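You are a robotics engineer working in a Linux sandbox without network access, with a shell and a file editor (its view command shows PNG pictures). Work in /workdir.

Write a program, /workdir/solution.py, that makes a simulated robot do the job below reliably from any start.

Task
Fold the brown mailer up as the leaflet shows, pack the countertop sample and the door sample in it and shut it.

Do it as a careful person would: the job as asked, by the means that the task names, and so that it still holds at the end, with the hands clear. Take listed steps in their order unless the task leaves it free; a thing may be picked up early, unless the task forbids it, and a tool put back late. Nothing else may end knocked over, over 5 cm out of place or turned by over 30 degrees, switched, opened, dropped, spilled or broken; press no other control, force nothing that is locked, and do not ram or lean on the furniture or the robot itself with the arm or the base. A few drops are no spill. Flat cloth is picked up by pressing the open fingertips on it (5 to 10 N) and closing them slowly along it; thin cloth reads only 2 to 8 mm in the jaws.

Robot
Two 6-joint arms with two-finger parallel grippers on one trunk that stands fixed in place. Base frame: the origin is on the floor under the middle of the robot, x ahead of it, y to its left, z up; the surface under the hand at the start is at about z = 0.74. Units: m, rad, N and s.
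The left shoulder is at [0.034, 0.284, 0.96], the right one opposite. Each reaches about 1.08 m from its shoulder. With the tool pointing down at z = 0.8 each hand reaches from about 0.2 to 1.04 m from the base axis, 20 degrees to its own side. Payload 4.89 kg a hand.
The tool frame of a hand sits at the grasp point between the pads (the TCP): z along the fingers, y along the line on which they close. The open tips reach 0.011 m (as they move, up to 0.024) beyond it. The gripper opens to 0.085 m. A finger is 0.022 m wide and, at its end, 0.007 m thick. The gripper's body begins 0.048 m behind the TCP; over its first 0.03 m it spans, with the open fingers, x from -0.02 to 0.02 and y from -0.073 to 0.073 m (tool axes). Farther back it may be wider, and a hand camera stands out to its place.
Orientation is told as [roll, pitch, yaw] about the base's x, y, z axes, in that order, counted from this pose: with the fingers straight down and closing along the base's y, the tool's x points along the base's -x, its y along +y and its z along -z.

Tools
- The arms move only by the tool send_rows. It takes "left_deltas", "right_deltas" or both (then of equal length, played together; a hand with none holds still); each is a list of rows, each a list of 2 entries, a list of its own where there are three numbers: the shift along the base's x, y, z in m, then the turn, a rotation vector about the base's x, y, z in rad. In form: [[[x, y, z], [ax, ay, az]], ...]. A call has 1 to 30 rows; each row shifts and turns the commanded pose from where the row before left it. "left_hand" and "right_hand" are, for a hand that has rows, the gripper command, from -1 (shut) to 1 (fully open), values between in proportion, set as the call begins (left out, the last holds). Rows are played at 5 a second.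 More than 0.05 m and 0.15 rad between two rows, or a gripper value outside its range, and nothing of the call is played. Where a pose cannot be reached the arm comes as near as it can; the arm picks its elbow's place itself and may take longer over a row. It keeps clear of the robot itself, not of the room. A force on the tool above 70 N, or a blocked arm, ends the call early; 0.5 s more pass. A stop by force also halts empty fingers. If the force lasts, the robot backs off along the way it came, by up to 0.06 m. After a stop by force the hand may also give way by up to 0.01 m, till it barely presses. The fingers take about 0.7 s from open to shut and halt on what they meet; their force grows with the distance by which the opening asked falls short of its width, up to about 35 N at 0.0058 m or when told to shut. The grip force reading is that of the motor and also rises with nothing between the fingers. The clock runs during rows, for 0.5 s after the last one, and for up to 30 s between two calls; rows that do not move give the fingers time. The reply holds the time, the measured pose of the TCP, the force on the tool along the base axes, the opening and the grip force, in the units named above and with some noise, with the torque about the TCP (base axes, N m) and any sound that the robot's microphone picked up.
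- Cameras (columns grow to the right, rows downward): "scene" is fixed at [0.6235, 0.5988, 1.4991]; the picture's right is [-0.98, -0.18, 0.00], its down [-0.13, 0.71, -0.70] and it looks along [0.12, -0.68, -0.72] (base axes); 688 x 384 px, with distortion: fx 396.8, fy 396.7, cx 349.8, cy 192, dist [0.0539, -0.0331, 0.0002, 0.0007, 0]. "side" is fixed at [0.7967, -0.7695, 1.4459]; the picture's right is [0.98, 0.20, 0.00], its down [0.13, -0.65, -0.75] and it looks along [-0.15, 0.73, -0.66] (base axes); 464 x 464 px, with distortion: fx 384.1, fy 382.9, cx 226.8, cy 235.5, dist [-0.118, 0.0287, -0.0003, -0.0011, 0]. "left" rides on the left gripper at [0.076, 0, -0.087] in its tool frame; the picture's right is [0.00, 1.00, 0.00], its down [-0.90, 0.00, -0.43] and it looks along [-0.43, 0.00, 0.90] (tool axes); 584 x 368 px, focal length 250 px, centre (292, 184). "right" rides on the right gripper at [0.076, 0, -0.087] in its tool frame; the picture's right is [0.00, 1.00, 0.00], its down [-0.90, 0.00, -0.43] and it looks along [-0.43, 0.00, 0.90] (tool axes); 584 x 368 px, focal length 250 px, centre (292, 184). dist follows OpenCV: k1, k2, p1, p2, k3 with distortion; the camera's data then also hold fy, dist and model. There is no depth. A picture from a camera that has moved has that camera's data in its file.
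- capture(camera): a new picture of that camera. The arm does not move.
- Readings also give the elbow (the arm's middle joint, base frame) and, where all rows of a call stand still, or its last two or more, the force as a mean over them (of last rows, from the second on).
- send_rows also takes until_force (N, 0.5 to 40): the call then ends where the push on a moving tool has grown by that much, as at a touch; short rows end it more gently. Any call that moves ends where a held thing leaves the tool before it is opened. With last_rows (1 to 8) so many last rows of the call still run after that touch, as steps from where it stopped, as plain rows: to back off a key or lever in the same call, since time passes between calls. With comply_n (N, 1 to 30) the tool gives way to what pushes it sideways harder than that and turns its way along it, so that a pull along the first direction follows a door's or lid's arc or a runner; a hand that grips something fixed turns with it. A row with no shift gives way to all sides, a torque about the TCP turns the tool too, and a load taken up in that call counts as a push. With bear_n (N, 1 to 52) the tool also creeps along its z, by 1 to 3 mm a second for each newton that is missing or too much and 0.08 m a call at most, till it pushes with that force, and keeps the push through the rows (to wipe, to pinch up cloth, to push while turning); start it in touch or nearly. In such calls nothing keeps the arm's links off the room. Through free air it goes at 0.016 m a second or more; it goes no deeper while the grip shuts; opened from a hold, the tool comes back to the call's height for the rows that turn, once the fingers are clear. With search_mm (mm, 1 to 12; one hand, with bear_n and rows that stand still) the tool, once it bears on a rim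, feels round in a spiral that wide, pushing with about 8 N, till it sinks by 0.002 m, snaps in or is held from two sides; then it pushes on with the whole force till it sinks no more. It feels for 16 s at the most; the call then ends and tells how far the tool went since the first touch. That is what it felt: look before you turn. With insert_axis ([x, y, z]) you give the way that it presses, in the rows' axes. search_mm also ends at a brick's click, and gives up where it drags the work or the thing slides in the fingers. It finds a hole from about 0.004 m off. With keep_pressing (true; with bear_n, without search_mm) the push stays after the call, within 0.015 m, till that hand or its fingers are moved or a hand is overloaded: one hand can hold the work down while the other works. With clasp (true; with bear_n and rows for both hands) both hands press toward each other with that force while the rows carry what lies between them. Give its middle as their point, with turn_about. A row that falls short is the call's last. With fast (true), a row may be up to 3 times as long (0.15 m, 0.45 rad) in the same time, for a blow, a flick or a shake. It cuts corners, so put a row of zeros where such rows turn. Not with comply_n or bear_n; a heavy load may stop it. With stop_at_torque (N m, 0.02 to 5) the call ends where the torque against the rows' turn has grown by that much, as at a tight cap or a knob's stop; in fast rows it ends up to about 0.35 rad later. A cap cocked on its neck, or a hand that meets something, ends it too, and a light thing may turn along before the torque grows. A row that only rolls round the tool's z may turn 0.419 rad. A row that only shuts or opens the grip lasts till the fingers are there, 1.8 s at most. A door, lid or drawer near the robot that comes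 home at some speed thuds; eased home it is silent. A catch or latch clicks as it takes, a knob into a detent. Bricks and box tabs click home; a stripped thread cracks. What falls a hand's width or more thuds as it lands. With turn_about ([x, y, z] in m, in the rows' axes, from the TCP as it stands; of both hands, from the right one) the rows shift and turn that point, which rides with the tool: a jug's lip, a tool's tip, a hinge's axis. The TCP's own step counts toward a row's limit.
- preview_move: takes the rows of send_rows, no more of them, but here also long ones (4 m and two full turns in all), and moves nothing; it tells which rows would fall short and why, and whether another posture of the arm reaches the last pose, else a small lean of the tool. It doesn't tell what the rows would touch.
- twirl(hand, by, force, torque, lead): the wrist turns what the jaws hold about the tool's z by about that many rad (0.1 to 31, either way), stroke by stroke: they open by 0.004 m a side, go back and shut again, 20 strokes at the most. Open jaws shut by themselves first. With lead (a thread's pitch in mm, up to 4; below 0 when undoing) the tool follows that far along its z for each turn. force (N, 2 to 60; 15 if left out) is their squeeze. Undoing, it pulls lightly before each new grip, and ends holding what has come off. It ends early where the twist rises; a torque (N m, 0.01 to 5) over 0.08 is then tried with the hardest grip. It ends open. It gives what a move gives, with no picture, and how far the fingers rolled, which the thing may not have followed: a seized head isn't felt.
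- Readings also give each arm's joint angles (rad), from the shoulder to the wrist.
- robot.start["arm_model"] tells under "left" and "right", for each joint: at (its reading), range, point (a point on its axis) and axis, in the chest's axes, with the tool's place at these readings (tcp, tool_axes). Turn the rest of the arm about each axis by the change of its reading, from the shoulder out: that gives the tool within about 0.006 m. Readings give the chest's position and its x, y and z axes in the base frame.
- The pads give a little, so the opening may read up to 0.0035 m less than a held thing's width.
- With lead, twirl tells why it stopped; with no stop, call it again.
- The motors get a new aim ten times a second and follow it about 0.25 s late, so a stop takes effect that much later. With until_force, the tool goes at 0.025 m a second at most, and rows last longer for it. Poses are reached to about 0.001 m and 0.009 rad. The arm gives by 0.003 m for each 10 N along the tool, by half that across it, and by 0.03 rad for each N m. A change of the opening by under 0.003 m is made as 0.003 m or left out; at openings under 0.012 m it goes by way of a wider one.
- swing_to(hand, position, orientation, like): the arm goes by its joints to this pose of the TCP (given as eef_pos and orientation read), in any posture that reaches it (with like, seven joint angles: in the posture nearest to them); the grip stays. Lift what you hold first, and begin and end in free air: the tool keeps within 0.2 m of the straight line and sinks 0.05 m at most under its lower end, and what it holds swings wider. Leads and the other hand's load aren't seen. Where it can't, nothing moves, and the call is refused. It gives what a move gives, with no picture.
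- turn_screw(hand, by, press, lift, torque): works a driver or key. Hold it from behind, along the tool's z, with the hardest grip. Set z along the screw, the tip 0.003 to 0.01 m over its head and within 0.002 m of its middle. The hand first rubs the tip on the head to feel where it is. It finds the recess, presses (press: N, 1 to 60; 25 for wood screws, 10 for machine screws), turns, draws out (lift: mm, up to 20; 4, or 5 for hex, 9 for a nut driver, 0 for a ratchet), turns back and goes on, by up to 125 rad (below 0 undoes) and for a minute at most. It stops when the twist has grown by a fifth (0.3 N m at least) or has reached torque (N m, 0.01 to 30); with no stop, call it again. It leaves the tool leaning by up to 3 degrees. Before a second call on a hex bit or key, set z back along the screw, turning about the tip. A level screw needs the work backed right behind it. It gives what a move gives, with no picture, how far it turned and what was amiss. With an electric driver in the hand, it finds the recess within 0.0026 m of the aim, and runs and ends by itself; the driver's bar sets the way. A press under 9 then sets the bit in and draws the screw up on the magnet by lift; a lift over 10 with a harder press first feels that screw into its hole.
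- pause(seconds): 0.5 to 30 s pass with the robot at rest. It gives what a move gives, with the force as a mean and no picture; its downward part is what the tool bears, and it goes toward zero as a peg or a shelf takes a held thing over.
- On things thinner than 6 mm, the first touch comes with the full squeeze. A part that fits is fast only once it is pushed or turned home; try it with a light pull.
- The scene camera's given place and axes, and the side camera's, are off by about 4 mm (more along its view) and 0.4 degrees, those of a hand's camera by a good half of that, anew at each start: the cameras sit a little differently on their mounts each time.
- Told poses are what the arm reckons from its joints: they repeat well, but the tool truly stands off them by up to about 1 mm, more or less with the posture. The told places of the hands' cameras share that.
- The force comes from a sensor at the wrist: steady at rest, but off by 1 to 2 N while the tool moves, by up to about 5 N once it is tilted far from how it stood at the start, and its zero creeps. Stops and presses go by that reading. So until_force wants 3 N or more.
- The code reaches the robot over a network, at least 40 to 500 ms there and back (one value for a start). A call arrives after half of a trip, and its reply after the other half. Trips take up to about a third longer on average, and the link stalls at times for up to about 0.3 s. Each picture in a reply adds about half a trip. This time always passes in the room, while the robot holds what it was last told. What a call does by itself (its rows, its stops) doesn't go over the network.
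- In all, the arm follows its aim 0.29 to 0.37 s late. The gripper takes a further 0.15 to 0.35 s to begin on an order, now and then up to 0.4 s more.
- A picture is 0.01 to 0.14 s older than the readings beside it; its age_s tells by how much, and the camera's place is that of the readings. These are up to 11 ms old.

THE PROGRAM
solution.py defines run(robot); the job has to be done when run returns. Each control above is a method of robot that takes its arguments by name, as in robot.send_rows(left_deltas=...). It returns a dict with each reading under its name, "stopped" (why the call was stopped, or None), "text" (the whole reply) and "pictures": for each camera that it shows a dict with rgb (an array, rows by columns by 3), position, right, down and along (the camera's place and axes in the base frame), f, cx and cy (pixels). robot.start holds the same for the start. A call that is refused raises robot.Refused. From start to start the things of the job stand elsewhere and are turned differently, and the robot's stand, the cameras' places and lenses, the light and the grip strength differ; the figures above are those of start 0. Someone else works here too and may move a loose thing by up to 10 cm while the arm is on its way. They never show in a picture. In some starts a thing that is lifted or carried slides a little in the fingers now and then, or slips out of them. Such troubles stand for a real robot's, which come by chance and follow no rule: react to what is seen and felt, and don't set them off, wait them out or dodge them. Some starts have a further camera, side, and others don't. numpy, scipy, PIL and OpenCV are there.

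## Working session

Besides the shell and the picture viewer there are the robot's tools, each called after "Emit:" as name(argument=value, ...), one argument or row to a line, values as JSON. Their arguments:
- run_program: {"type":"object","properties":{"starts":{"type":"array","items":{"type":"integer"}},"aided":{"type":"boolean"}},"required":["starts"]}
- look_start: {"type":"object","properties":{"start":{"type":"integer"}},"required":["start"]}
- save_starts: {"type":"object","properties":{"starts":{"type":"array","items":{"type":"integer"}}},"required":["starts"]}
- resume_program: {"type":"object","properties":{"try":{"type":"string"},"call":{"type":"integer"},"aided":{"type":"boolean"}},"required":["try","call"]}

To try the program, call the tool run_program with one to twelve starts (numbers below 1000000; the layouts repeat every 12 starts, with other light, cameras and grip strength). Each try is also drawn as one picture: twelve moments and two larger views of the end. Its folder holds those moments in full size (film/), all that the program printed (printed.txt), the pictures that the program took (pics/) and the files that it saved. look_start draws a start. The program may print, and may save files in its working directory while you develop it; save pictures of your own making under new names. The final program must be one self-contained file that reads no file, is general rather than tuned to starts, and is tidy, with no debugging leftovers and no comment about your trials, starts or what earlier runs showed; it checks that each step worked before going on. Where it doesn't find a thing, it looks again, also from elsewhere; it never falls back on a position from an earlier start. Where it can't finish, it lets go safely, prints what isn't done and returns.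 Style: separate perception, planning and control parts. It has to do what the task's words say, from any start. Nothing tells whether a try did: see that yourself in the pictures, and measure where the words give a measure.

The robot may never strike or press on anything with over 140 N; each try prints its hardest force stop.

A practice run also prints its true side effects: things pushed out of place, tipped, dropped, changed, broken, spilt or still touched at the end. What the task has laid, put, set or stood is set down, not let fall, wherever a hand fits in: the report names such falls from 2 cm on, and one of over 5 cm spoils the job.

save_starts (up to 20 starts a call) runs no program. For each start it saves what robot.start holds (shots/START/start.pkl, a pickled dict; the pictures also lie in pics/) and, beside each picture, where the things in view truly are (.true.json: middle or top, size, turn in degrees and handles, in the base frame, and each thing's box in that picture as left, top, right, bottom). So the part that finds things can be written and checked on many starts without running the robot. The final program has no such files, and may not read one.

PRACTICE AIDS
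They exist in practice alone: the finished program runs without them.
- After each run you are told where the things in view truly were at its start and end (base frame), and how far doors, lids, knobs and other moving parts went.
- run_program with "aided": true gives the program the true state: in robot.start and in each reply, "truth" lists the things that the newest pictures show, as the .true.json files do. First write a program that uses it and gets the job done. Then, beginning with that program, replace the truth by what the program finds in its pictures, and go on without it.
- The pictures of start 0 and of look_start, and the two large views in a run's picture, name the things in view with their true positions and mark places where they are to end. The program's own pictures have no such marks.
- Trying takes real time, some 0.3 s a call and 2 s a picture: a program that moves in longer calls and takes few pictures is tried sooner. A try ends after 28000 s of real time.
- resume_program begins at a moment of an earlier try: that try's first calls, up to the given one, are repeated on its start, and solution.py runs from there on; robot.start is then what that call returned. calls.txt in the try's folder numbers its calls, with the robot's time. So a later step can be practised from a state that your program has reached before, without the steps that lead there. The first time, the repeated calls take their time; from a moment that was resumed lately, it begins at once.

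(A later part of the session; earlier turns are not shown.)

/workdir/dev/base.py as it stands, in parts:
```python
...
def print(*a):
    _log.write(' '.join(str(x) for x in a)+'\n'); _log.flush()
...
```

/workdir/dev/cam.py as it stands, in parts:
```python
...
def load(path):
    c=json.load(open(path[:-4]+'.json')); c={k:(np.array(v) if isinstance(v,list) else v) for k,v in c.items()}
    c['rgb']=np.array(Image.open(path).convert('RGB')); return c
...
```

```bash
cd /workdir; cat dev/kin.py dev/dry.py dev/cam.py dev/ortho.py; cat lg mk; cat dev/e11.py dev/e10.py dev/e13.py
```

```text
"""Offline model: arm kinematics, clearances, drawings."""
import numpy as np, pickle, cv2
from scipy.spatial.transform import Rotation as Rot
from scipy.spatial import ConvexHull
ST=pickle.load(open('/workdir/shots/0/start.pkl','rb'))
CH=np.array([0,0,0.96]); J=[0,1,3,4,5,6]
def rod(a,t):
    K=np.array([[0,-a[2],a[1]],[a[2],0,-a[0]],[-a[1],a[0],0]]); return np.eye(3)+np.sin(t)*K+(1-np.cos(t))*K@K
class Arm:
    def __init__(s,h):
        m=ST['arm_model'][h]; s.q0=np.array(m['at'])[J]; s.rng=np.array(m['range'])[J]
        s.pt=np.array(m['point'])[J]+CH; s.ax=np.array(m['axis'])[J]; s.ax/=np.linalg.norm(s.ax,axis=1)[:,None]
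        s.tcp=np.array(m['tcp'])+CH; s.R=Rot.from_matrix(np.array(m['tool_axes']).T).as_matrix()
    def fk(s,q):
        R=np.eye(3); t=np.zeros(3); P=[];A=[]
        for i in range(6):
            P.append(R@s.pt[i]+t); A.append(R@s.ax[i])
            r=rod(s.ax[i],q[i]-s.q0[i]); t=t+R@(s.pt[i]-r@s.pt[i]); R=R@r
        return R@s.tcp+t,R@s.R,np.array(P),np.array(A)
    def jac(s,q):
        p,R,P,A=s.fk(q); return np.vstack([np.cross(A,p-P).T,A.T])
    def ik(s,p,R,q):
        q=q.copy()
        for it in range(30):
            p1,R1,P,A=s.fk(q); e=np.r_[p-p1,Rot.from_matrix(R@R1.T).as_rotvec()]
            if np.linalg.norm(e)<1e-4: break
            Jm=np.vstack([np.cross(A,p1-P).T,A.T]); dq=np.linalg.solve(Jm.T@Jm+1e-4*np.eye(6),Jm.T@e)
            q=np.clip(q+dq*min(1,0.4/np.abs(dq).max()),s.rng[:,0],s.rng[:,1])
        return q,np.linalg.norm(e)
    def capsules(s,q):
        p,R,P,A=s.fk(q); x=p-0.242*R[:,2]
        n=P[4]-P[3]; n/=np.linalg.norm(n); m=x-P[4]; m/=np.linalg.norm(m)
        el=P[2]+n*0.135
        return [(P[1],el,0.058,'upper'),(el,P[2]-0.0*n,0.06,'elbow'),(P[2],P[3],0.045,'fore'),(P[3]-0.02*n,P[4],0.042,'w1'),(P[4]-0.02*m,x,0.042,'w2'),(x-0.02*R[:,2],p-0.13*R[:,2],0.04,'w3')]
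ARM={h:Arm(h) for h in('left','right')}
def box(x0,x1,y0,y1,z0,z1): return np.array([[x,y,z] for x in(x0,x1) for y in(y0,y1) for z in(z0,z1)],float)
def prism(yz,hx): return np.array([[x,y,z] for x in(-hx,hx) for y,z in yz],float)
def link(a,b,r,hx):
    return prism([(c[0]+r*np.cos(t),c[1]+r*np.sin(t)) for c in(a,b) for t in np.arange(8)*np.pi/4],hx)
def tipz(op):
    y=op*500-5.5; return 11+np.sqrt(57.5**2-y*y)-44
def gripper(op):
    """convex parts in tool frame, mm"""
    y=op*500; tz=tipz(op); j=np.array([y+7.7,tz-44.5]); c=j+[18,-6.5]
    a=np.array([30.6,-83.5])-[0,5]; d=np.linalg.norm(c-a); l1,l2=31.7,47.7+4
    an=np.arctan2(*(c-a)[::-1])-np.arccos(np.clip((l1*l1+d*d-l2*l2)/(2*l1*d),-1,1)); e=a+l1*np.array([np.cos(an),np.sin(an)])
    half=[box(-11,11,y,y+7,tz-37.5,tz),prism([(y+6,tz-6),(y+11,tz-6),(y+13,tz-12),(y+13,tz-38),(y+6,tz-38)],8),link(j,c,6,13.5),link(j,(13.2,-80),6,19.5),link(c,e,6,12),link(a,e,6,6)]
    parts=half+[p*[1,-1,1] for p in half]
    t=np.arange(12)*np.pi/6; ring=lambda r,z:np.c_[r*np.cos(t),r*np.sin(t),np.full(12,z)]
    parts+=[np.vstack([ring(38,-160),ring(38,-100),box(-17,17,-40,40,-85,-80),box(-15,15,-20,20,-52,-50)]),box(-55,-30,-17,17,-122,-85),box(63,100,-16,16,-117,-85),box(36,70,-5,5,-127,-103)]
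    return parts
def surf(v,st=8):
    h=ConvexHull(v); o=[]
    for f in h.simplices:
        for i in range(3):
            a,b=v[f[i]],v[f[(i+1)%3]]; n=int(np.linalg.norm(a-b)/st)+2; o.append(np.linspace(a,b,n))
    return np.unique(np.round(np.vstack(o),0),axis=0)
_gp={}
def gpoints(op):
    k=round(op*200)
    if k not in _gp: _gp[k]=np.vstack([surf(v) for v in gripper(k/200)])/1000
    return _gp[k]
from scipy.spatial import cKDTree
def spheres(h,q):
    o=[];n=[]
    for a,b,r,nm in ARM[h].capsules(q):
        k=int(np.linalg.norm(a-b)/0.015)+2; o.append(np.c_[np.linspace(a,b,k),np.full(k,r)]); n+=[nm]*k
    return np.vstack(o),n
def clearance(q,op):
    S={};G={}
    for h in ARM:
        S[h]=spheres(h,q[h]); p,R,_,_=ARM[h].fk(q[h]); G[h]=gpoints(op[h])@R.T+p
    a,b=S['left'][0],S['right'][0]
    d=np.linalg.norm(a[:,None,:3]-b[None,:,:3],axis=2)-a[:,3:]-b[:,3]; i,j=np.unravel_index(d.argmin(),d.shape)
    best=[(d.min(),S['left'][1][i]+'-'+S['right'][1][j])]
    T={h:cKDTree(G[h]) for h in G}
    best.append((T['left'].query(G['right'][::2])[0].min(),'grip-grip'))
    for h,o in(('left','right'),('right','left')):
        d=T[h].query(S[o][0][:,:3])[0]-S[o][0][:,3]; best.append((d.min(),h[0]+'grip-'+S[o][1][d.argmin()]))
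    own=[]
    for h in ARM:
        k=[i for i,n in enumerate(S[h][1]) if n in('upper','fore','elbow')]; s=S[h][0][k]
        own.append(((T[h].query(s[:,:3])[0]-s[:,3]).min(),h[0]+'own'))
    return min(best),min(own),S,G
# mailer panels: name, parent, hinge point, axis, outline (flat coords)
def mirror(o): return [(u,-v) for u,v in o]
def rect(u0,u1,v0,v1): return [(u0,v0),(u1,v0),(u1,v1),(u0,v1)]
PAN=[('base',None,None,None,rect(-61.5,61.5,-98,98)),('Fw','base',(-61.5,0),(0,1),rect(-126,-61.5,-94,94)),('Bw','base',(61.5,0),(0,-1),rect(61.5,127,-94,94)),
 ('lid','Bw',(127,0),(0,-1),rect(127,245,-86.5,86.5)),('tuckflap','lid',(245,0),(0,-1),[(245,-83),(285,-83),(298,-77),(303.5,-63),(303.5,63),(298,77),(285,83),(245,83)])]
for S_,sg in(('L',1),('R',-1)):
    f=(lambda o:o) if sg>0 else mirror; ear=[(63.5,94),(125,94),(123,125),(109.5,151),(67,151),(63.5,147)]
    PAN+=[(S_+'Be','Bw',(0,94*sg),(sg,0),f(ear)),(S_+'Fe','Fw',(0,94*sg),(sg,0),f([(-u,v) for u,v in ear])),
     (S_+'lidwg','lid',(0,86.5*sg),(sg,0),f([(129,86.5),(238,86.5),(219,141.5),(179,141.5),(160,131),(146,120),(137,110),(131,100)])),
     (S_+'ow','base',(0,98*sg),(sg,0),f(rect(-62.5,62.5,98,162.5))),(S_+'wt',S_+'ow',(0,162.5*sg),(sg,0),f(rect(-58.5,58.5,162.5,170))),(S_+'iw',S_+'wt',(0,170*sg),(sg,0),f([(-58.5,170),(58.5,170),(56.5,233),(-56.5,233)]))]
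def mailer(ang):
    T={};o={}
    for n,par,hp,ax,out in PAN:
        if par is None: R,t=np.eye(3),np.zeros(3)
        else:
            r=rod(np.array([*ax,0.]),np.radians(ang.get(n,0))); c=np.array([*hp,1.4]); R0,t0=T[par]; R,t=R0@r,t0+R0@(c-r@c)
        T[n]=(R,t); o[n]=np.array([[u,v,z] for z in(0,2.8) for u,v in out])@R.T+t
    return o
def draw(parts,az,el,c,scale=1.3,size=(420,420)):
    """parts: [(verts mm, colour)], orthographic z-buffer"""
    az,el=np.radians([az,el]); f=np.array([np.cos(el)*np.cos(az),np.cos(el)*np.sin(az),-np.sin(el)]); r=np.array([np.sin(az),-np.cos(az),0]); dn=np.cross(f,r)
    M=np.array([r,dn,f]); im=np.full((size[1],size[0],3),255,np.uint8); zb=np.full(im.shape[:2],1e9); yy,xx=np.mgrid[:size[1],:size[0]]; idm=np.zeros(im.shape[:2],int)
    for k,(v,col) in enumerate(parts):
        q=(v-c)@M.T*scale+[size[0]/2,size[1]/2,0]; h=ConvexHull(q)
        for t,e in zip(h.simplices,h.equations):
            if e[2]>-1e-3: continue
            m=np.zeros(im.shape[:2],np.uint8); cv2.fillConvexPoly(m,np.round(q[t,:2]*16).astype(np.int32),1,shift=4); m=m>0
            if not m.any(): continue
            z=np.clip(-(e[0]*xx[m]+e[1]*yy[m]+e[3])/e[2],q[t,2].min(),q[t,2].max()); w=z<zb[m]; iy,ix=yy[m][w],xx[m][w]
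            zb[iy,ix]=z[w]; im[iy,ix]=np.array(col)*(0.55+0.45*abs(e[:3]@[0.3,0.5,0.81])); idm[iy,ix]=k+1
    ed=(idm!=np.roll(idm,1,0))|(idm!=np.roll(idm,1,1)); im[ed]=im[ed]*0.5
    return im
def caps(a,b,r):
    d=np.random.RandomState(0).randn(40,3); d/=np.linalg.norm(d,axis=1)[:,None]; return np.vstack([a+r*d,b+r*d])
def scene(q,op,ang,o,M,edge):
    L=lambda P:(P-o)@M*1000
    parts=[(L(box(edge,edge+0.5,o[1]-0.4,o[1]+0.4,0.70,0.7399)),(150,140,140))]+[(v,(230,180,110)) for v in mailer(ang).values()]
    for h,col in(('left',(90,140,230)),('right',(230,100,100))):
        p,R,_,_=ARM[h].fk(q[h]); parts+=[(L(v/1000@R.T+p),col) for v in gripper(op[h])]
        parts+=[(L(caps(a,b,r)),col) for a,b,r,n in ARM[h].capsules(q[h])[2:]]
    return parts
def views(parts,c=(0,0,60),scale=0.9,vs=((0,0),(90,0),(0,90),(215,30))):
    return np.hstack([draw(parts,a,e,np.array(c),scale,(380,380)) for a,e in vs])
"""Dry run: python3 dev/dry.py script.py x y yaw edge [tags]  -> clearances, v/dry.png"""
import sys,os; sys.path.insert(0,'/workdir/dev')
import numpy as np, cv2, kin
from scipy.spatial.transform import Rotation as Rot
R0=np.diag([-1.,1,-1])
class Dry:
    class Refused(Exception): pass
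    dry=True
    def __init__(s,x,y,yaw,edge):
        s.q={h:kin.ARM[h].q0.copy() for h in kin.ARM}; s.op={h:0.085 for h in s.q}; s.t=0; s.pics=[]; s.worst=(9,''); s.own=(9,''); s.tab=9; s.body=9; s.err=0; s.dq=0
        s.o=np.array([x,y,0.74]); s.yaw=yaw; s.edge=edge; s.cmd={h:kin.ARM[h].fk(s.q[h])[:2] for h in s.q}; s.start=s.reply(); s.want=None; s.hist=[]; s.ang={}
    def reply(s):
        r={'time':s.t,'stopped':None,'text':'','truth':[{'name':'brown mailer','centre':list(s.o),'yaw':s.yaw-90,'tilt':0}]}
        for h in s.q:
            p,R=s.cmd[h]; r[h+'_eef_pos']=p.copy(); r[h+'_orientation']=Rot.from_matrix(R@R0).as_euler('xyz'); r[h+'_opening']=s.op[h]
            r[h+'_wrist_force']=r[h+'_ft_torque']=np.zeros(3); r[h+'_finger_force']=0; r[h+'_joint angles']=np.insert(s.q[h],2,0)
        return r
    def capture(s,camera): return {'truth':s.reply()['truth']}
    def pause(s,seconds): return s.reply()
    def send_rows(s,**a):
        n=max(len(a.get(h+'_deltas',[])) for h in s.q)
        for h in s.q:
            if h+'_hand' in a: s.op[h]=(a[h+'_hand']+1)*0.0425
        for i in range(n):
            for h in s.q:
                if h+'_deltas' in a:
                    d,w=a[h+'_deltas'][i]; assert np.linalg.norm(d)<=0.0501 and np.linalg.norm(w)<=0.42
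                    p,R=s.cmd[h]; s.cmd[h]=(p+d,Rot.from_rotvec(w).as_matrix()@R)
                    q,e=kin.ARM[h].ik(*s.cmd[h],s.q[h]); s.dq=max(s.dq,np.abs(q-s.q[h]).max()); s.q[h]=q; s.err=max(s.err,e)
            if True:
                c,o,S,G=kin.clearance(s.q,s.op); s.hist.append({h:np.vstack([np.c_[G[h],np.zeros(len(G[h]))],S[h][0]]) for h in G if h+'_deltas' in a}); s.worst=min(s.worst,c); s.own=min(s.own,o)
                for h in s.q:
                    g=G[h][(kin.gpoints(s.op[h])[:,2]<-0.015)&(G[h][:,0]>s.edge)]; k=S[h][0][S[h][0][:,0]+S[h][0][:,3]>s.edge]
                    t=S[h][0][[n in('fore','w1','w2','w3') for n in S[h][1]]]; s.body=min(s.body,(np.hypot(np.maximum(t[:,0]-0.115,0),np.maximum(np.abs(t[:,1])-0.15,0))-t[:,3]).min(),(np.hypot(np.maximum(t[:,0]-0.12,0),np.maximum(t[:,2]-0.824,0))-0.102).min())
                    s.tab=min([s.tab]+list(g[:,2]-0.74)+list(k[:,2]-k[:,3]-0.74))
        s.t+=n*0.2+0.7; return s.reply()
    def snap(s,tag,ang):
        M=Rot.from_euler('z',s.yaw,degrees=True).as_matrix(); near={}
        A,B=kin.mailer(s.ang),kin.mailer(ang); s.ang=dict(ang)
        for n in A:
            if np.abs(A[n]-B[n]).max()>1e-6 or n=='base': continue
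            E=kin.ConvexHull(A[n]).equations
            for G in s.hist:
                for h,P in G.items():
                    d=((((P[:,:3]-s.o)@M*1000)@E[:,:3].T+E[:,3]).max(1)-P[:,3]*1000).min(); k=h[0]+':'+n
                    if d<6: near[k]=min(near.get(k,99),d)
        s.hist=[]
        sys.stdout.write('%-14s arms %4.0f %-11s own %4.0f body %4.0f table %4.0f ik %.3f dq %.2f q5 %.1f %.1f q6 %.1f %.1f  %s\n'%(tag,s.worst[0]*1e3,s.worst[1],s.own[0]*1e3,s.body*1e3,min(s.tab*1e3,999),s.err,s.dq,s.q['left'][4],s.q['right'][4],s.q['left'][5],s.q['right'][5],' '.join('%s=%.0f'%kv for kv in near.items())))
        s.worst=(9,''); s.own=(9,''); s.tab=9; s.body=9; s.err=0; s.dq=0
        if tag in s.want:
            im=kin.views(kin.scene(s.q,s.op,ang,s.o,Rot.from_euler('z',s.yaw,degrees=True).as_matrix(),s.edge)); cv2.putText(im,tag,(5,18),0,0.6,(0,0,0),1); s.pics.append(im)
if __name__=='__main__':
    os.chdir('/tmp'); d=Dry(*map(float,sys.argv[2:6])); d.want=sys.argv[6:]; g={}
    exec(open('/workdir/'+sys.argv[1]).read(),g); g['run'](d)
    if d.pics: cv2.imwrite('/workdir/v/dry.png',np.vstack(d.pics)[:,:,::-1])
import json, numpy as np, cv2
from PIL import Image
def load(path):
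    c=json.load(open(path[:-4]+'.json')); c={k:(np.array(v) if isinstance(v,list) else v) for k,v in c.items()}
    c['rgb']=np.array(Image.open(path).convert('RGB')); return c
def KR(c):
    K=np.array([[c['f'],0,c['cx']],[0,c.get('fy',c['f']),c['cy']],[0,0,1.]])
    R=np.array([c['right'],c['down'],c['along']]); return K,R,np.array(c.get('dist',np.zeros(5)),float)
def proj(c,P):
    K,R,d=KR(c); P=np.asarray(P,float); sh=P.shape[:-1]
    q=(P.reshape(-1,3)-c['position'])@R.T
    x=q[:,0]/q[:,2]; y=q[:,1]/q[:,2]; r2=x*x+y*y
    k=1+d[0]*r2+d[1]*r2*r2
    xd=x*k+2*d[2]*x*y+d[3]*(r2+2*x*x); yd=y*k+d[2]*(r2+2*y*y)+2*d[3]*x*y
    return np.stack([K[0,0]*xd+K[0,2],K[1,1]*yd+K[1,2]],-1).reshape(sh+(2,))
def ray(c,uv):
    K,R,d=KR(c); n=cv2.undistortPoints(np.array(uv,float).reshape(-1,1,2),K,d).reshape(-1,2)
    return np.c_[n,np.ones(len(n))]@R
def onz(c,uv,z):
    r=ray(c,uv); return c['position']+r*((z-c['position'][2])/r[:,2])[:,None]
def tri(cs,uvs):
    A=np.zeros((3,3));b=np.zeros(3)
    for c,uv in zip(cs,uvs):
        r=ray(c,[uv])[0]; r/=np.linalg.norm(r); M=np.eye(3)-np.outer(r,r); A+=M; b+=M@c['position']
    return np.linalg.solve(A,b)
import sys; sys.path.insert(0,'/workdir/dev')
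import numpy as np, cv2, pickle, json, glob
from cam import *
ims=[]
for s in range(12):
    st=pickle.load(open(f'/workdir/shots/{s}/start.pkl','rb')); P=st['pictures']['scene']
    xs=np.arange(1.15,0.35,-0.0035); ys=np.arange(0.8,-0.62,-0.0035); X,Y=np.meshgrid(xs,ys,indexing='ij')
    W=np.stack([X,Y,np.full_like(X,0.74)],-1).reshape(-1,3)
    d=W-np.array(P['position']); c=np.c_[d@np.array(P['right']),d@np.array(P['down']),d@np.array(P['along'])]
    K=np.array([[P['f'],0,P['cx']],[0,P.get('fy',P['f']),P['cy']],[0,0,1.]])
    q=cv2.projectPoints(c,np.zeros(3),np.zeros(3),K,np.array(P.get('dist',[0]*5),float))[0].reshape(*X.shape,2).astype(np.float32)
    im=cv2.remap(np.ascontiguousarray(P['rgb']),q[...,0],q[...,1],cv2.INTER_LINEAR)
    for y in(0.6,0.4,0.2,0,-0.2,-0.4): cv2.putText(im,'%.1f'%y,(int((0.8-y)/0.0035)-10,225),0,0.35,(255,255,0),1); cv2.line(im,(int((0.8-y)/0.0035),205),(int((0.8-y)/0.0035),215),(255,255,0))
    cv2.putText(im,str(s)+(' side' if 'side' in st['pictures'] else ''),(5,15),0,0.6,(255,255,0),1); ims.append(im)
cv2.imwrite('/workdir/v/ortho.png',np.vstack([np.hstack(ims[i:i+3]) for i in range(0,12,3)])[:,:,::-1])
#!/bin/bash
d=$(ls -d /workdir/runs/* | tail -${1:-1} | head -1); echo $d $(tail -1 $d/calls.txt); grep -v -E "^(left_|right_|chest|   lateral)" $d/log.txt | sed -E 's/ T=\[[^]]*\]//; s/ [A-Za-z]+=-?[01]( |$)/\1/g; s/ [A-Za-z]+=-?[01]( |$)/\1/g; s/ +/ /g' | sed -E "s/ ([LR][BF]e|[LR]ow|[BF]w)=(89|90)//g; s/ [LR]wt=9[0-4]//g; s/ [LR]iw=8[6-9]//g" | cut -c1-230
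#!/bin/bash
cd /workdir; cat dev/base.py dev/base2.py dev/steps.py dev/$1.py > solution.py
EDGE=0.566
def run(robot):
    b=C(robot); b.look('scene'); b.frame()
    b.go('left',b.p['left']+V(0,0.2,0.05))
    drag_to(b,EDGE+0.033,0.11)
    b.run({'left':[b.tips(150,220,170,R0,0)],'right':[b.tips(-60,-60,120,aim(0,80),85)]})
    back1(b); front1(b); walls2(b); b.look('scene')
EDGE=0.566
def run(robot):
    b=C(robot); b.look('scene'); b.frame(); b.ang=dict(Bw=82,Fw=84,LBe=-14,RBe=-14,LFe=-14,RFe=-14); b.mark('0')
    inside_hold(b,-1); ear(b,-1,1); ear(b,-1,-1); leave(b,-1); b.look('scene')
    inside_hold(b,1); ear(b,1,1,al=76); ear(b,1,-1,al=76); nudge_back(b); nudge_front(b); side(b,1); b.look('scene','side')
    if b.dry: inside_hold(b,-1); side(b,-1)
EDGE=0.566
def dump(b):
    for n,t in b.cur.items():
        if any(k in n for k in ('lid','flap','front wall','back wall')): print(n,b.L(t['centre']).round(1),t.get('now'))
def run(robot):
    b=C(robot); b.look('scene'); b.frame(); w='right'; dump(b)
    for lam,phi in((55,115),(61,115),(66,113),(70,108)):
        P,op=vblock(b,lam,phi,s=34); b.to(w,P,op=op,step=0.004,ast=0.04); b.mark('v %d %d'%(lam,phi),w,lid=lam,tuckflap=phi); snd(b)
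    dump(b)
    b.to(w,*[P]*3,op=op+20); b.mark('opened',w); b.rel(w,(-5,0,50)); b.mark('up',w); b.look('scene'); dump(b)
    if b.things['brown mailer tuck flap']['now']>95: b.to(w,*[(b.p[w],b.R[w])]*3,op=0); shut(b); dump(b)
```

View /workdir/start0/pics/000_scene.png

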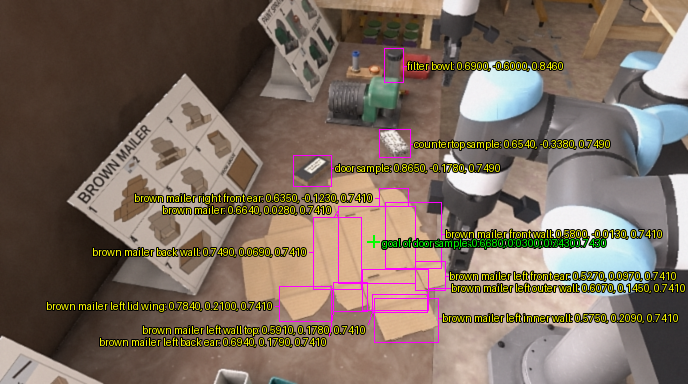

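```bash
cd /workdir; nproc; free -g; python3 -c "import cv2,scipy,numpy;print(cv2.__version__,scipy.__version__,numpy.__version__)"; python3 -c "import mujoco" ; ls shots/0 shots/0/pics; cat shots/0/pics/*scene*.true.json | head -c 3000; ls runs
```

```text
2
               total        used        free      shared  buff/cache   available
Mem:               3           0           3           0           0           3
Swap:              0           0           0
4.12.0 1.16.1 2.3.5
shots/0:
pics
start.pkl

shots/0/pics:
000_left.json
000_left.png
000_left.true.json
000_right.json
000_right.png
000_right.true.json
000_scene.json
000_scene.png
000_scene.true.json
000_side.json
000_side.png
000_side.true.json
{"time_s": 0.0, "things": [{"name": "brown mailer", "centre": [0.664, 0.028, 0.741], "size": [0.196, 0.123, 0.003], "yaw": -64.0, "tilt": 0, "foot_top_z": [0.74, 0.743], "box": [338, 206, 415, 283]}, {"name": "countertop sample", "centre": [0.654, -0.338, 0.749], "size": [0.1, 0.05, 0.019], "yaw": -58.0, "tilt": 0, "foot_top_z": [0.74, 0.759], "box": [379, 129, 410, 157]}, {"name": "brown mailer inside", "top": [0.668, 0.03, 0.743], "size": [0.152, 0.096], "yaw": -64.0}, {"name": "door sample", "centre": [0.865, -0.178, 0.749], "size": [0.1, 0.05, 0.019], "yaw": -117.0, "tilt": 0, "foot_top_z": [0.74, 0.759], "box": [293, 155, 331, 186]}, {"name": "brown mailer left inner wall", "centre": [0.575, 0.209, 0.741], "handles": [[0.565, 0.231, 0.741]], "moves": "turns", "axis": [0.9, 0.44, 0.0], "pivot": [0.59, 0.181, 0.741], "now": 0.0, "shut_open": [90.0, 0.0], "box": [374, 298, 438, 342]}, {"name": "brown mailer left wall top", "centre": [0.591, 0.178, 0.741], "moves": "turns", "axis": [0.9, 0.44, 0.0], "pivot": [0.593, 0.174, 0.741], "now": 0.0, "shut_open": [90.0, 0.0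], "box": [372, 294, 427, 312]}, {"name": "brown mailer left outer wall", "centre": [0.607, 0.145, 0.741], "moves": "turns", "axis": [0.9, 0.44, 0.0], "pivot": [0.621, 0.116, 0.741], "now": 0.0, "shut_open": [90.0, 0.0], "box": [362, 269, 428, 310]}, {"name": "brown mailer left front ear", "centre": [0.527, 0.097, 0.741], "handles": [[0.521, 0.118, 0.741]], "moves": "turns", "axis": [0.9, 0.44, 0.0], "pivot": [0.538, 0.071, 0.741], "now": -0.0, "shut_open": [90.0, 0.0], "box": [415, 261, 445, 290]}, {"name": "brown mailer left back ear", "centre": [0.694, 0.179, 0.741], "handles": [[0.681, 0.197, 0.741]], "moves": "turns", "axis": [0.9, 0.44, 0.0], "pivot": [0.708, 0.155, 0.741], "now": 0.0, "shut_open": [90.0, 0.0], "box": [333, 282, 367, 311]}, {"name": "white insert cup", "centre": [0.595, 0.41, 0.773], "size": [0.052, 0.052, 0.066], "yaw": -92.0, "tilt": 0, "foot_top_z": [0.74, 0.806]}, {"name": "brown mailer front wall", "centre": [0.58, -0.013, 0.741], "moves": "turns", "axis": [-0.44, 0.9, 0.0], "pivot": [0.609, 0.001, 0.741], "now": 0.0, "shut_open": [90.0, 0.0], "box": [385, 202, 441, 268]}, {"name": "brown mailer right front ear", "centre": [0.635, -0.123, 0.741], "handles": [[0.648, -0.141, 0.741]], "moves": "turns", "axis": [-0.9, -0.44, 0.0], "pivot": [0.621, -0.099, 0.741], "now": -0.0, "shut_open": [90.0, 0.0], "box": [379, 188, 408, 206]}, {"name": "filter bowl", "centre": [0.69, -0.6, 0.846], "size": [0.054, 0.054, 0.108], "yaw": -90.0, "tilt": 0, "foot_top_z": [0.792, 0.9], "box": [384, 48, 403, 82]}, {"name": "teal insert cup", "centre": [0.682, 0.41, 0.773], "size": [0.052, 0.052, 0.066], "yaw": -84.0, "tilt": 0, "foot_top_z": [0.74, 0.806]}, {"name": "brown mailer back wall", "centre": [0.749, 0.069, 0.741], "moves": "turns", "axis": [0.44, -0.9, 0.0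], "pivot": [0.72, 0.055, 0.741], "now": -0.0, "shut_open": [90.0, 0.0], "box": [313, 217, 361, 289]}, {"name": "bro002_start0
003_start0
004_start5
005_start5
006_start5
007_start8
008_start8
009_start8
010_start8
011_start8
012_start8
013_start8
014_start8
015_start8
016_start8
017_start8
018_start8
019_start8
020_start5
021_start5
022_start5
023_start5
024_start5
025_start5
026_start5
027_start5
028_start5
029_start5
030_start5
031_start5
032_start5
033_start5
034_start5
035_start5
```

```bash
cd /workdir; cat > dev/lay.py <<'EOF'
import sys; sys.path.insert(0,'/workdir/dev')
import numpy as np, cv2, pickle, json, glob, kin
ims=[]
for s in range(12):
    T={}
    for f in glob.glob(f'/workdir/shots/{s}/pics/*.true.json'):
        for t in json.load(open(f))['things']: T[t['name']]=t
    m=T['brown mailer']; a=np.radians(m['yaw']+90); M=np.array([[np.cos(a),-np.sin(a)],[np.sin(a),np.cos(a)]])
    im=np.full((260,500,3),255,np.uint8); px=lambda P:np.round(np.c_[(0.75-P[:,1])*330,(1.18-P[:,0])*330]).astype(np.int32)
    e=0.566 if s in(1,5,6) else 0.516
    cv2.polylines(im,[px(np.array([[e,0.75],[e,-0.75]]))],0,(0,0,0)); cv2.polylines(im,[px(np.array([[e+0.5,0.3],[e+0.5,-0.1]]))],0,(0,0,255))
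    for n,_,_,_,o in kin.PAN: cv2.polylines(im,[px(np.array(o)/1000@M.T+m['centre'][:2])],1,(40,120,200))
    out=[]
    for n,t in T.items():
        if n.startswith('brown') or 'centre' not in t or 'size' not in t: continue
        a=np.radians(t['yaw']); Q=np.array([[np.cos(a),-np.sin(a)],[np.sin(a),np.cos(a)]]); w,h=t['size'][:2]
        cv2.polylines(im,[px(np.array([[-w,-h],[w,-h],[w,h],[-w,h]])/2@Q.T+t['centre'][:2])],1,(0,150,0) if 'sample' in n else (150,0,0))
        out.append('%s %s %s %s'%(n,t['centre'],t['yaw'],t['size']))
    for y in(0.6,0.4,0.2,0,-0.2,-0.4,-0.6): cv2.putText(im,'%.1f'%y,(int((0.75-y)*330)-10,255),0,0.35,(0,0,0),1)
    cv2.putText(im,str(s),(5,15),0,0.6,(0,0,0),1); ims.append(im); print(s,m['centre'],m['yaw']+90,'; '.join(o for o in out if 'sample' in o))
cv2.imwrite('/workdir/v/lay.png',np.vstack([np.hstack(ims[i:i+3]) for i in range(0,12,3)]))
EOF
python3 dev/lay.py
```

```text
0 [0.664, 0.028, 0.741] 26.0 countertop sample [0.654, -0.338, 0.749] -58.0 [0.1, 0.05, 0.019]; door sample [0.865, -0.178, 0.749] -117.0 [0.1, 0.05, 0.019]
1 [0.735, 0.235, 0.741] 137.0 countertop sample [0.719, -0.032, 0.749] 104.0 [0.1, 0.05, 0.019]; door sample [0.925, -0.031, 0.749] 76.0 [0.1, 0.05, 0.019]
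2 [0.663, 0.123, 0.741] 10.0 countertop sample [0.578, -0.113, 0.749] -73.0 [0.1, 0.05, 0.019]; door sample [0.655, -0.234, 0.749] -27.0 [0.1, 0.05, 0.019]
3 [0.728, 0.086, 0.741] 50.0 countertop sample [0.752, -0.197, 0.749] -36.0 [0.1, 0.05, 0.019]; door sample [0.71, -0.303, 0.749] 4.0 [0.1, 0.05, 0.019]
4 [0.658, 0.078, 0.741] 21.0 countertop sample [0.627, -0.24, 0.749] 39.0 [0.1, 0.05, 0.019]; door sample [0.844, -0.152, 0.749] -127.0 [0.1, 0.05, 0.019]
5 [0.743, 0.166, 0.741] -2.0 countertop sample [0.886, -0.089, 0.749] 101.0 [0.1, 0.05, 0.019]; door sample [0.8, -0.234, 0.749] -53.0 [0.1, 0.05, 0.019]
6 [0.716, 0.046, 0.741] -14.0 countertop sample [0.689, -0.273, 0.749] -70.0 [0.1, 0.05, 0.019]; door sample [0.923, -0.247, 0.749] 137.0 [0.1, 0.05, 0.019]
7 [0.682, 0.281, 0.741] 3.0 countertop sample [0.628, -0.155, 0.749] 6.0 [0.1, 0.05, 0.019]; door sample [0.849, 0.009, 0.749] 90.0 [0.1, 0.05, 0.019]
8 [0.672, 0.061, 0.741] -6.0 countertop sample [0.816, -0.162, 0.749] 26.0 [0.1, 0.05, 0.019]; door sample [0.698, -0.276, 0.749] -50.0 [0.1, 0.05, 0.019]
9 [0.673, 0.078, 0.741] -21.0 countertop sample [0.686, -0.335, 0.749] -99.0 [0.1, 0.05, 0.019]; door sample [0.839, -0.309, 0.749] 146.0 [0.1, 0.05, 0.019]
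10 [0.663, 0.065, 0.741] 34.0 countertop sample [0.678, -0.221, 0.749] 167.0 [0.1, 0.05, 0.019]; door sample [0.572, -0.242, 0.749] 102.0 [0.1, 0.05, 0.019]
11 [0.634, 0.04, 0.741] -14.0 countertop sample [0.724, -0.299, 0.749] -53.0 [0.1, 0.05, 0.019]; door sample [0.805, -0.187, 0.749] 177.0 [0.1, 0.05, 0.019]
```

View /workdir/v/lay.png

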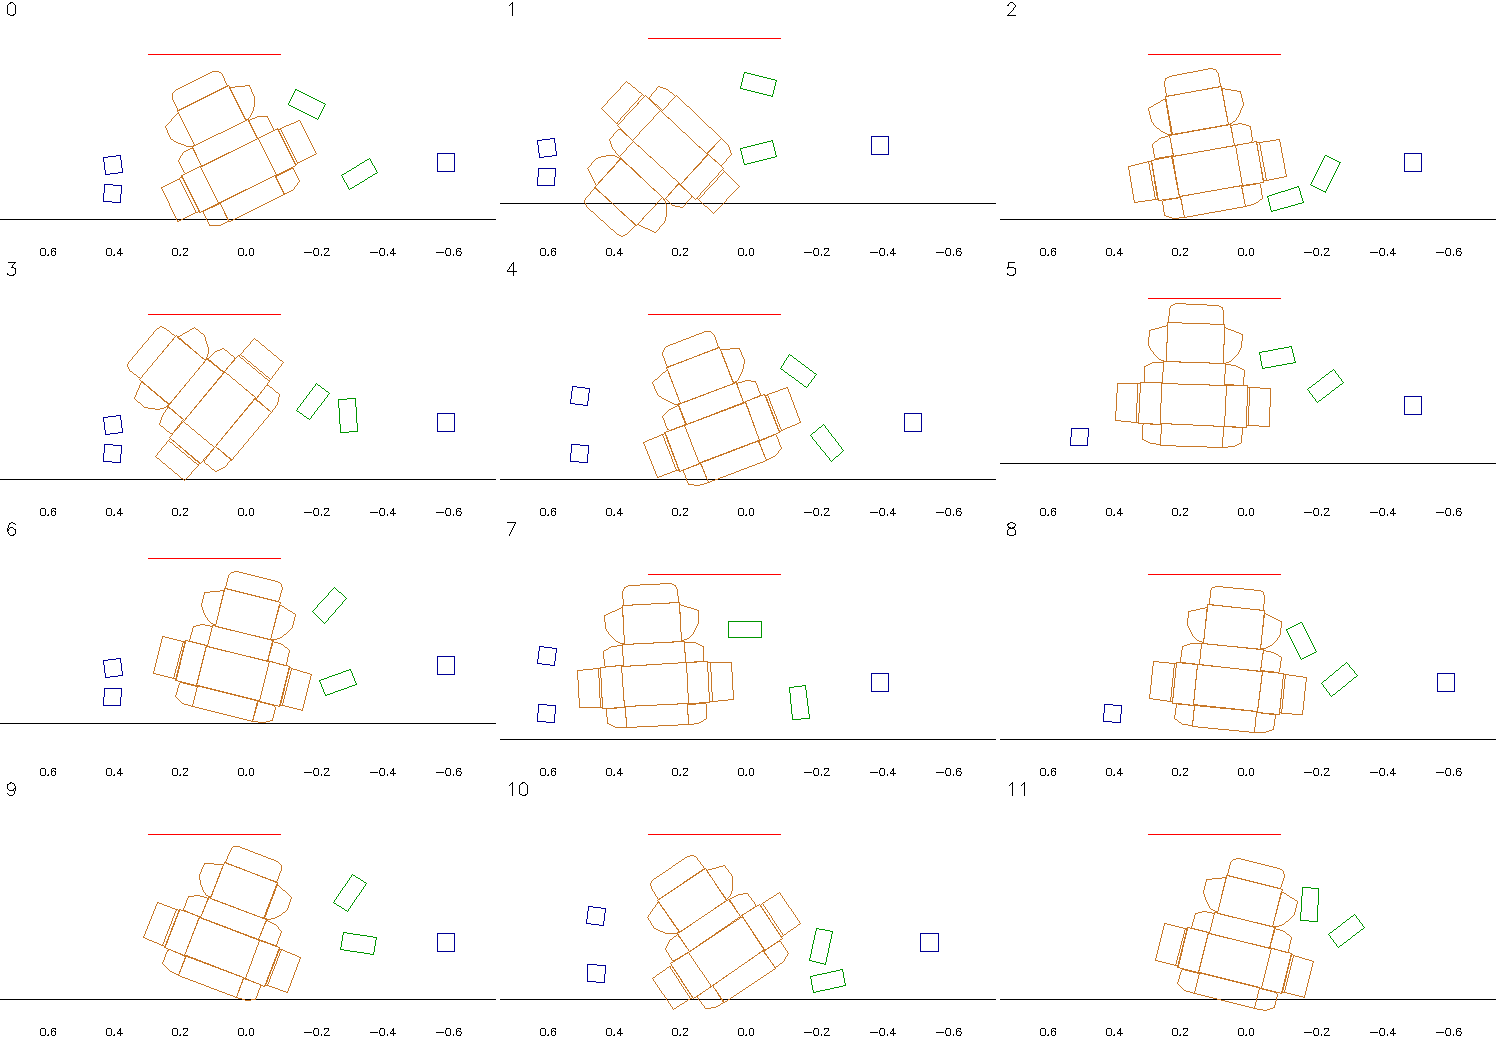

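```bash
cd /workdir; python3 -c "
import cv2,numpy as np
rows=[np.hstack([cv2.imread(f'shots/{s}/pics/000_{c}.png') for c in ('left','right')]) for s in (1,7,14,19)]
cv2.imwrite('v/a.png',np.vstack(rows))"; ls -l --time-style=full-iso runs/021_start5 | head; head -c 600 runs/021_start5/calls.txt; tail -2 runs/031_start5/calls.txt
```

```text
total 1712
-rw-r--r-- 1 agent agent    1620 1970-01-01 00:00:00.000000000 +0000 calls.txt
drwxr-xr-x 2 agent agent    4096 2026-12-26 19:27:20.167838302 +0000 film
-rw-r--r-- 1 agent agent 1713208 1970-01-01 00:00:00.000000000 +0000 film.png
-rw-r--r-- 1 agent agent    4561 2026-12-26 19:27:09.507837792 +0000 log.txt
drwxr-xr-x 2 agent agent    4096 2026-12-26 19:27:09.503642500 +0000 pics
-rw-r--r-- 1 agent agent       0 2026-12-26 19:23:22.799826954 +0000 printed.txt
-rw-r--r-- 1 agent agent   16287 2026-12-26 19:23:22.328123503 +0000 solution.py
1 0.2 s capture
2 2.3 s send_rows
3 2.7 s capture
4 6.2 s send_rows
5 8.4 s send_rows
6 10.0 s send_rows
7 11.5 s send_rows
8 13.1 s send_rows
9 15.9 s send_rows
10 17.4 s send_rows
11 18.9 s send_rows
12 19.2 s capture
13 20.7 s send_rows
14 22.9 s send_rows
15 24.6 s send_rows
16 26.2 s send_rows
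17 28.8 s send_rows
18 30.4 s send_rows
19 31.7 s send_rows
20 32.1 s capture
21 33.7 s send_rows
22 35.9 s send_rows
23 37.4 s send_rows
24 39.4 s send_rows
25 40.8 s send_rows
26 42.2 s send_rows
27 42.6 s capture
28 44.2 s send_rows
29 46.5 s send_rows
30 48.1 s send_rows
31 49.3 s send_rows
32 5247 491.8 s send_rows
248 493.4 s send_rows
```

View /workdir/v/a.png

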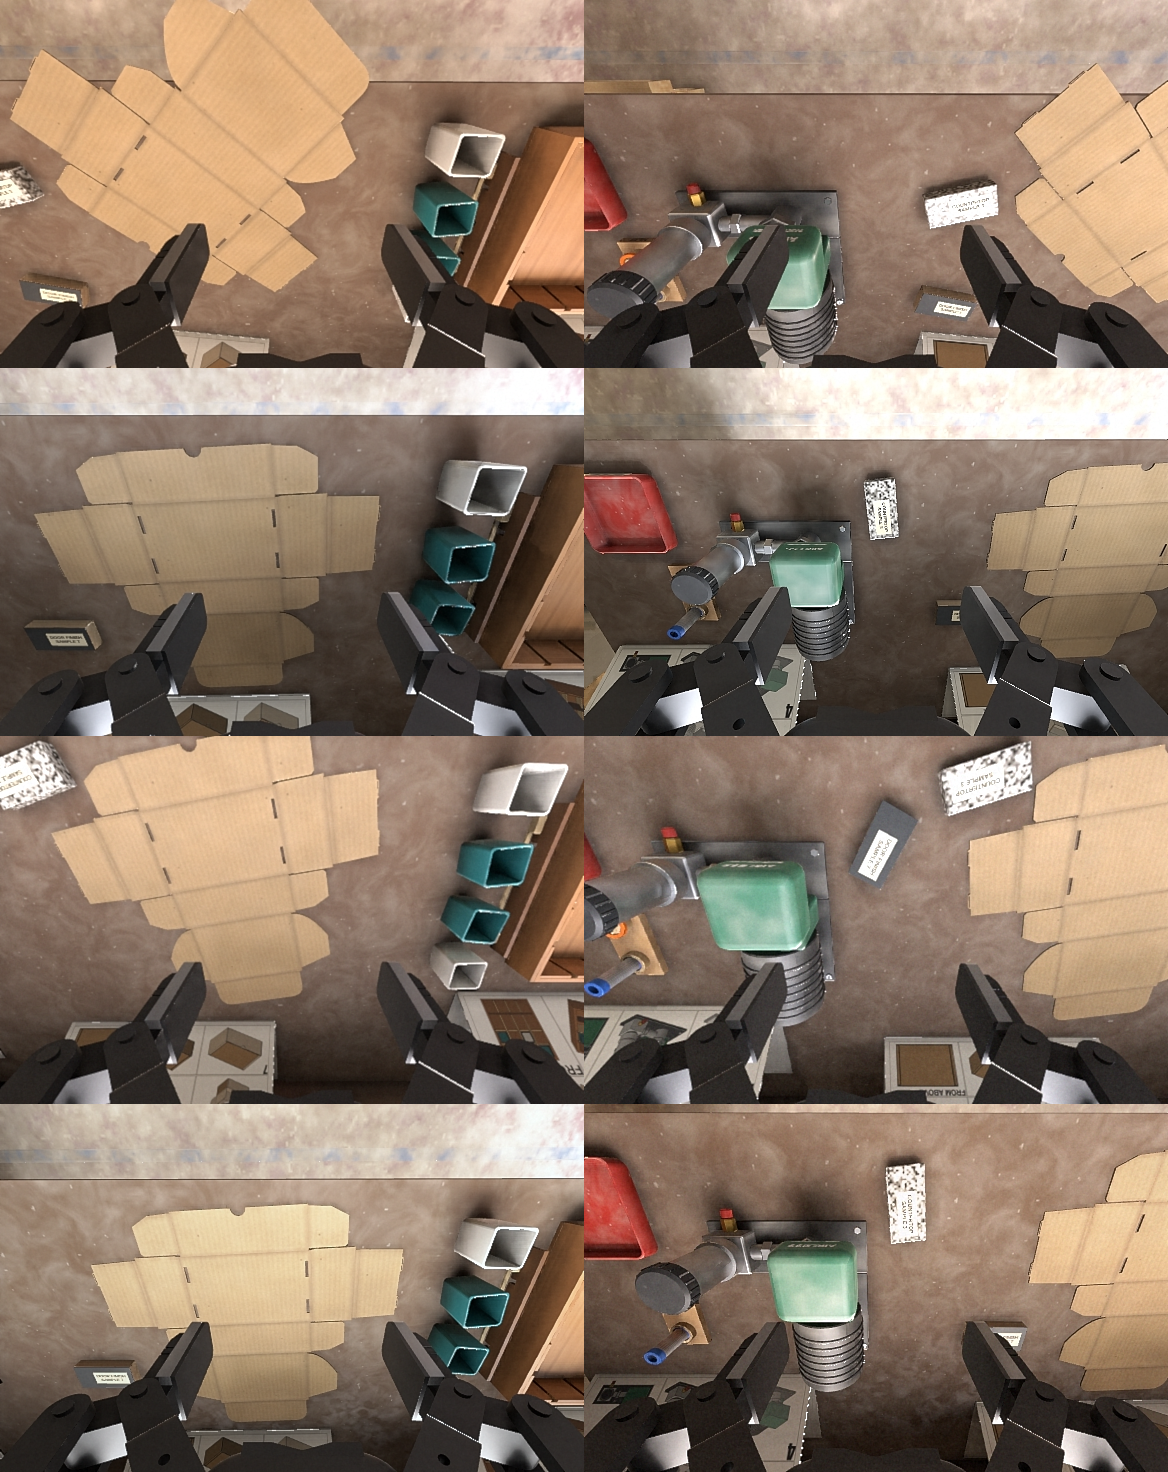

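```bash
cd /workdir; ls runs/021_start5/pics | head -8; cat runs/021_start5/pics/$(ls runs/021_start5/pics | head -1); echo; cat shots/0/pics/000_left.json; echo; python3 - <<'EOF'
import pickle,numpy as np
for s in (0,3,7,13,18):
    st=pickle.load(open(f'shots/{s}/start.pkl','rb'))
    for c in('left','right'):
        p=st['pictures'][c]; print(s,c,{k:(np.round(v,4).tolist() if k!='model' else v) for k,v in p.items() if k not in('rgb','right','down','along')},p['rgb'].shape,np.round(st[c+'_eef_pos'],3))
print([k for k in st]); m=st['arm_model']['left']; print({k:np.round(v,4).tolist() for k,v in m.items()})
EOF
df -h /workdir | tail -1
```

```text
000_left.json
000_left.png
000_right.json
000_right.png
000_scene.json
000_scene.png
000_side.json
000_side.png
{"position": [0.5097, 0.2453, 1.0852], "right": [-0.0001, 1.0, 0.0], "down": [0.9024, 0.0001, 0.4311], "along": [0.4311, 0.0001, -0.9024], "f": 249.6, "cx": 292.0, "cy": 184.0, "age_s": 0.101}
{"position": [0.4501, 0.1941, 1.0715], "right": [-0.0, 1.0, 0.0001], "down": [0.9033, -0.0001, 0.429], "along": [0.429, 0.0001, -0.9033], "f": 249.6, "cx": 292.0, "cy": 184.0, "age_s": 0.069}
0 left {'position': [0.4501, 0.1941, 1.0715], 'f': 249.6, 'cx': 292.0, 'cy': 184.0, 'age_s': 0.069} (368, 584, 3) [0.526 0.194 0.984]
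0 right {'position': [0.4682, -0.325, 1.0829], 'f': 249.6, 'cx': 292.0, 'cy': 184.0, 'age_s': 0.089} (368, 584, 3) [ 0.543 -0.326  0.996]
3 left {'position': [0.4545, 0.1798, 1.1675], 'f': 249.6, 'cx': 292.0, 'cy': 184.0, 'age_s': 0.047} (368, 584, 3) [0.53  0.179 1.08 ]
3 right {'position': [0.436, -0.3036, 1.0982], 'f': 249.6, 'cx': 292.0, 'cy': 184.0, 'age_s': 0.038} (368, 584, 3) [ 0.512 -0.304  1.011]
7 left {'position': [0.5408, 0.3955, 1.072], 'f': 249.6, 'cx': 292.0, 'cy': 184.0, 'age_s': 0.035} (368, 584, 3) [0.616 0.395 0.984]
7 right {'position': [0.5106, -0.1681, 1.1615], 'f': 249.6, 'cx': 292.0, 'cy': 184.0, 'age_s': 0.019} (368, 584, 3) [ 0.587 -0.167  1.074]
13 left {'position': [0.472, 0.3465, 1.1594], 'f': 249.6, 'cx': 292.0, 'cy': 184.0, 'age_s': 0.02} (368, 584, 3) [0.548 0.346 1.072]
13 right {'position': [0.4764, -0.103, 1.1691], 'f': 249.6, 'cx': 292.0, 'cy': 184.0, 'age_s': 0.043} (368, 584, 3) [ 0.551 -0.102  1.082]
18 left {'position': [0.448, 0.2001, 1.1239], 'f': 249.6, 'cx': 292.0, 'cy': 184.0, 'age_s': 0.025} (368, 584, 3) [0.523 0.2   1.037]
18 right {'position': [0.4892, -0.3526, 1.1396], 'f': 249.6, 'cx': 292.0, 'cy': 184.0, 'age_s': 0.041} (368, 584, 3) [ 0.565 -0.354  1.053]
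['stopped', 'text', 'time', 'left_eef_pos', 'left_orientation', 'left_wrist_force', 'left_ft_torque', 'left_opening', 'left_finger_force', 'left_joint angles', 'left_elbow', 'right_eef_pos', 'right_orientation', 'right_wrist_force', 'right_ft_torque', 'right_opening', 'right_finger_force', 'right_joint angles', 'right_elbow', 'chest position', 'chest axes', 'pictures', 'arm_model']
/dev/vda        252G  1.7G   80G   3% /Traceback (most recent call last):
  File "<stdin>", line 6, in <module>
    return _wrapfunc(a, 'round', decimals=decimals, out=out)
    return _wrapit(obj, method, *args, **kwds)
    result = getattr(arr, method)(*args, **kwds)
numpy._core._exceptions._UFuncOutputCastingError: Cannot cast ufunc 'multiply' output from dtype('float64') to dtype('bool') with casting rule 'same_kind'
```

```bash
cd /workdir; python3 - <<'EOF'
import pickle,numpy as np
st=pickle.load(open(f'shots/0/start.pkl','rb'))
for h in('left','right'):
    m=st['arm_model'][h]; print({k:v for k,v in m.items()})
for s in range(1,20):
    t=pickle.load(open(f'shots/{s}/start.pkl','rb'))
    print(s,np.round(t['chest position'],3),np.abs(np.array(t['arm_model']['left']['range'])-st['arm_model']['left']['range']).max(),np.round(t['left_orientation'],2),end=' | ')
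EOF
```

```text
{'at': [0.18937, 0.09599, 0.0, 1.88705, 1.98304, 1.57027, 0.18902], 'range': [[-2.96706, 2.96706], [-1.65806, 1.95477], [0.0, 0.0], [0.03491, 2.86234], [-1.15192, 4.76475], [-2.96706, 2.96706], [-3.05433, 3.05433]], 'point': [[0.06, 0.42, 0.0], [0.034, 0.2845, 0.0], [0.034, 0.2845, 0.0], [0.0987, 0.4055, 0.423], [0.4514, 0.3379, 0.266], [0.4275, 0.2131, 0.266], [0.5257, 0.1943, 0.166]], 'axis': [[0.0, 0.0, -1.0], [0.1882, 0.9821, 0.0], [0.0, 0.0, 0.0], [0.1882, 0.9821, 0.0], [-0.1882, -0.9821, 0.0], [0.9821, -0.1882, 0.0], [0.0, 0.0005, 1.0]], 'slides': [False, False, False, False, False, False, False], 'tcp': [0.5257, 0.1942, 0.024], 'tool_axes': [[-1.0, 0.0002, 0.0], [0.0002, 1.0, -0.0005], [0.0, -0.0005, -1.0]]}
{'at': [-0.08255, 0.02496, 0.0, 1.93016, 1.95477, 1.57097, -0.08116], 'range': [[-2.96706, 2.96706], [-1.65806, 1.95477], [0.0, 0.0], [0.03491, 2.86234], [-1.15192, 4.76475], [-2.96706, 2.96706], [-3.05433, 3.05433]], 'point': [[0.06, -0.42, 0.0], [0.0714, -0.2825, 0.0], [0.0714, -0.2825, 0.0], [0.0711, -0.4139, 0.4249], [0.4333, -0.4439, 0.2779], [0.4438, -0.3173, 0.2779], [0.5434, -0.3256, 0.1778]], 'axis': [[0.0, 0.0, 1.0], [0.0825, 0.9966, 0.0], [0.0, 0.0, 0.0], [0.0825, 0.9966, 0.0], [-0.0825, -0.9966, 0.0], [-0.9966, 0.0825, 0.0005], [-0.0005, -0.0001, -1.0]], 'slides': [False, False, False, False, False, False, False], 'tcp': [0.5433, -0.3256, 0.0358], 'tool_axes': [[-1.0, 0.0015, 0.0005], [0.0015, 1.0, -0.0001], [-0.0005, -0.0001, -1.0]]}
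1 [-0.   -0.    0.96] 0.0 [0. 0. 0.] | 2 [0.   0.   0.96] 0.0 [ 0.  0. -0.] | 3 [-0.   -0.    0.96] 0.0 [-0.  0. -0.] | 4 [ 0.   -0.    0.96] 0.0 [ 0. -0.  0.] | 5 [ 0.   -0.    0.96] 0.0 [ 0. -0.  0.] | 6 [ 0.   -0.    0.96] 0.0 [-0.  0. -0.] | 7 [ 0.   -0.    0.96] 0.0 [-0.  0. -0.] | 8 [0.   0.   0.96] 0.0 [0. 0. 0.] | 9 [0.   0.   0.96] 0.0 [ 0.  0. -0.] | 10 [-0.    0.    0.96] 0.0 [ 0. -0. -0.] | 11 [ 0.   -0.    0.96] 0.0 [0. 0. 0.] | 12 [0.   0.   0.96] 0.0 [0. 0. 0.] | 13 [-0.    0.    0.96] 0.0 [0. 0. 0.] | 14 [-0.   -0.    0.96] 0.0 [ 0.  0. -0.] | 15 [-0.    0.    0.96] 0.0 [-0.  0.  0.] | 16 [ 0.   -0.    0.96] 0.0 [ 0. -0. -0.] | 17 [-0.   -0.    0.96] 0.0 [0. 0. 0.] | 18 [-0.    0.    0.96] 0.0 [ 0.  0. -0.] | 19 [ 0.   -0.    0.96] 0.0 [-0.  0. -0.] | 
```

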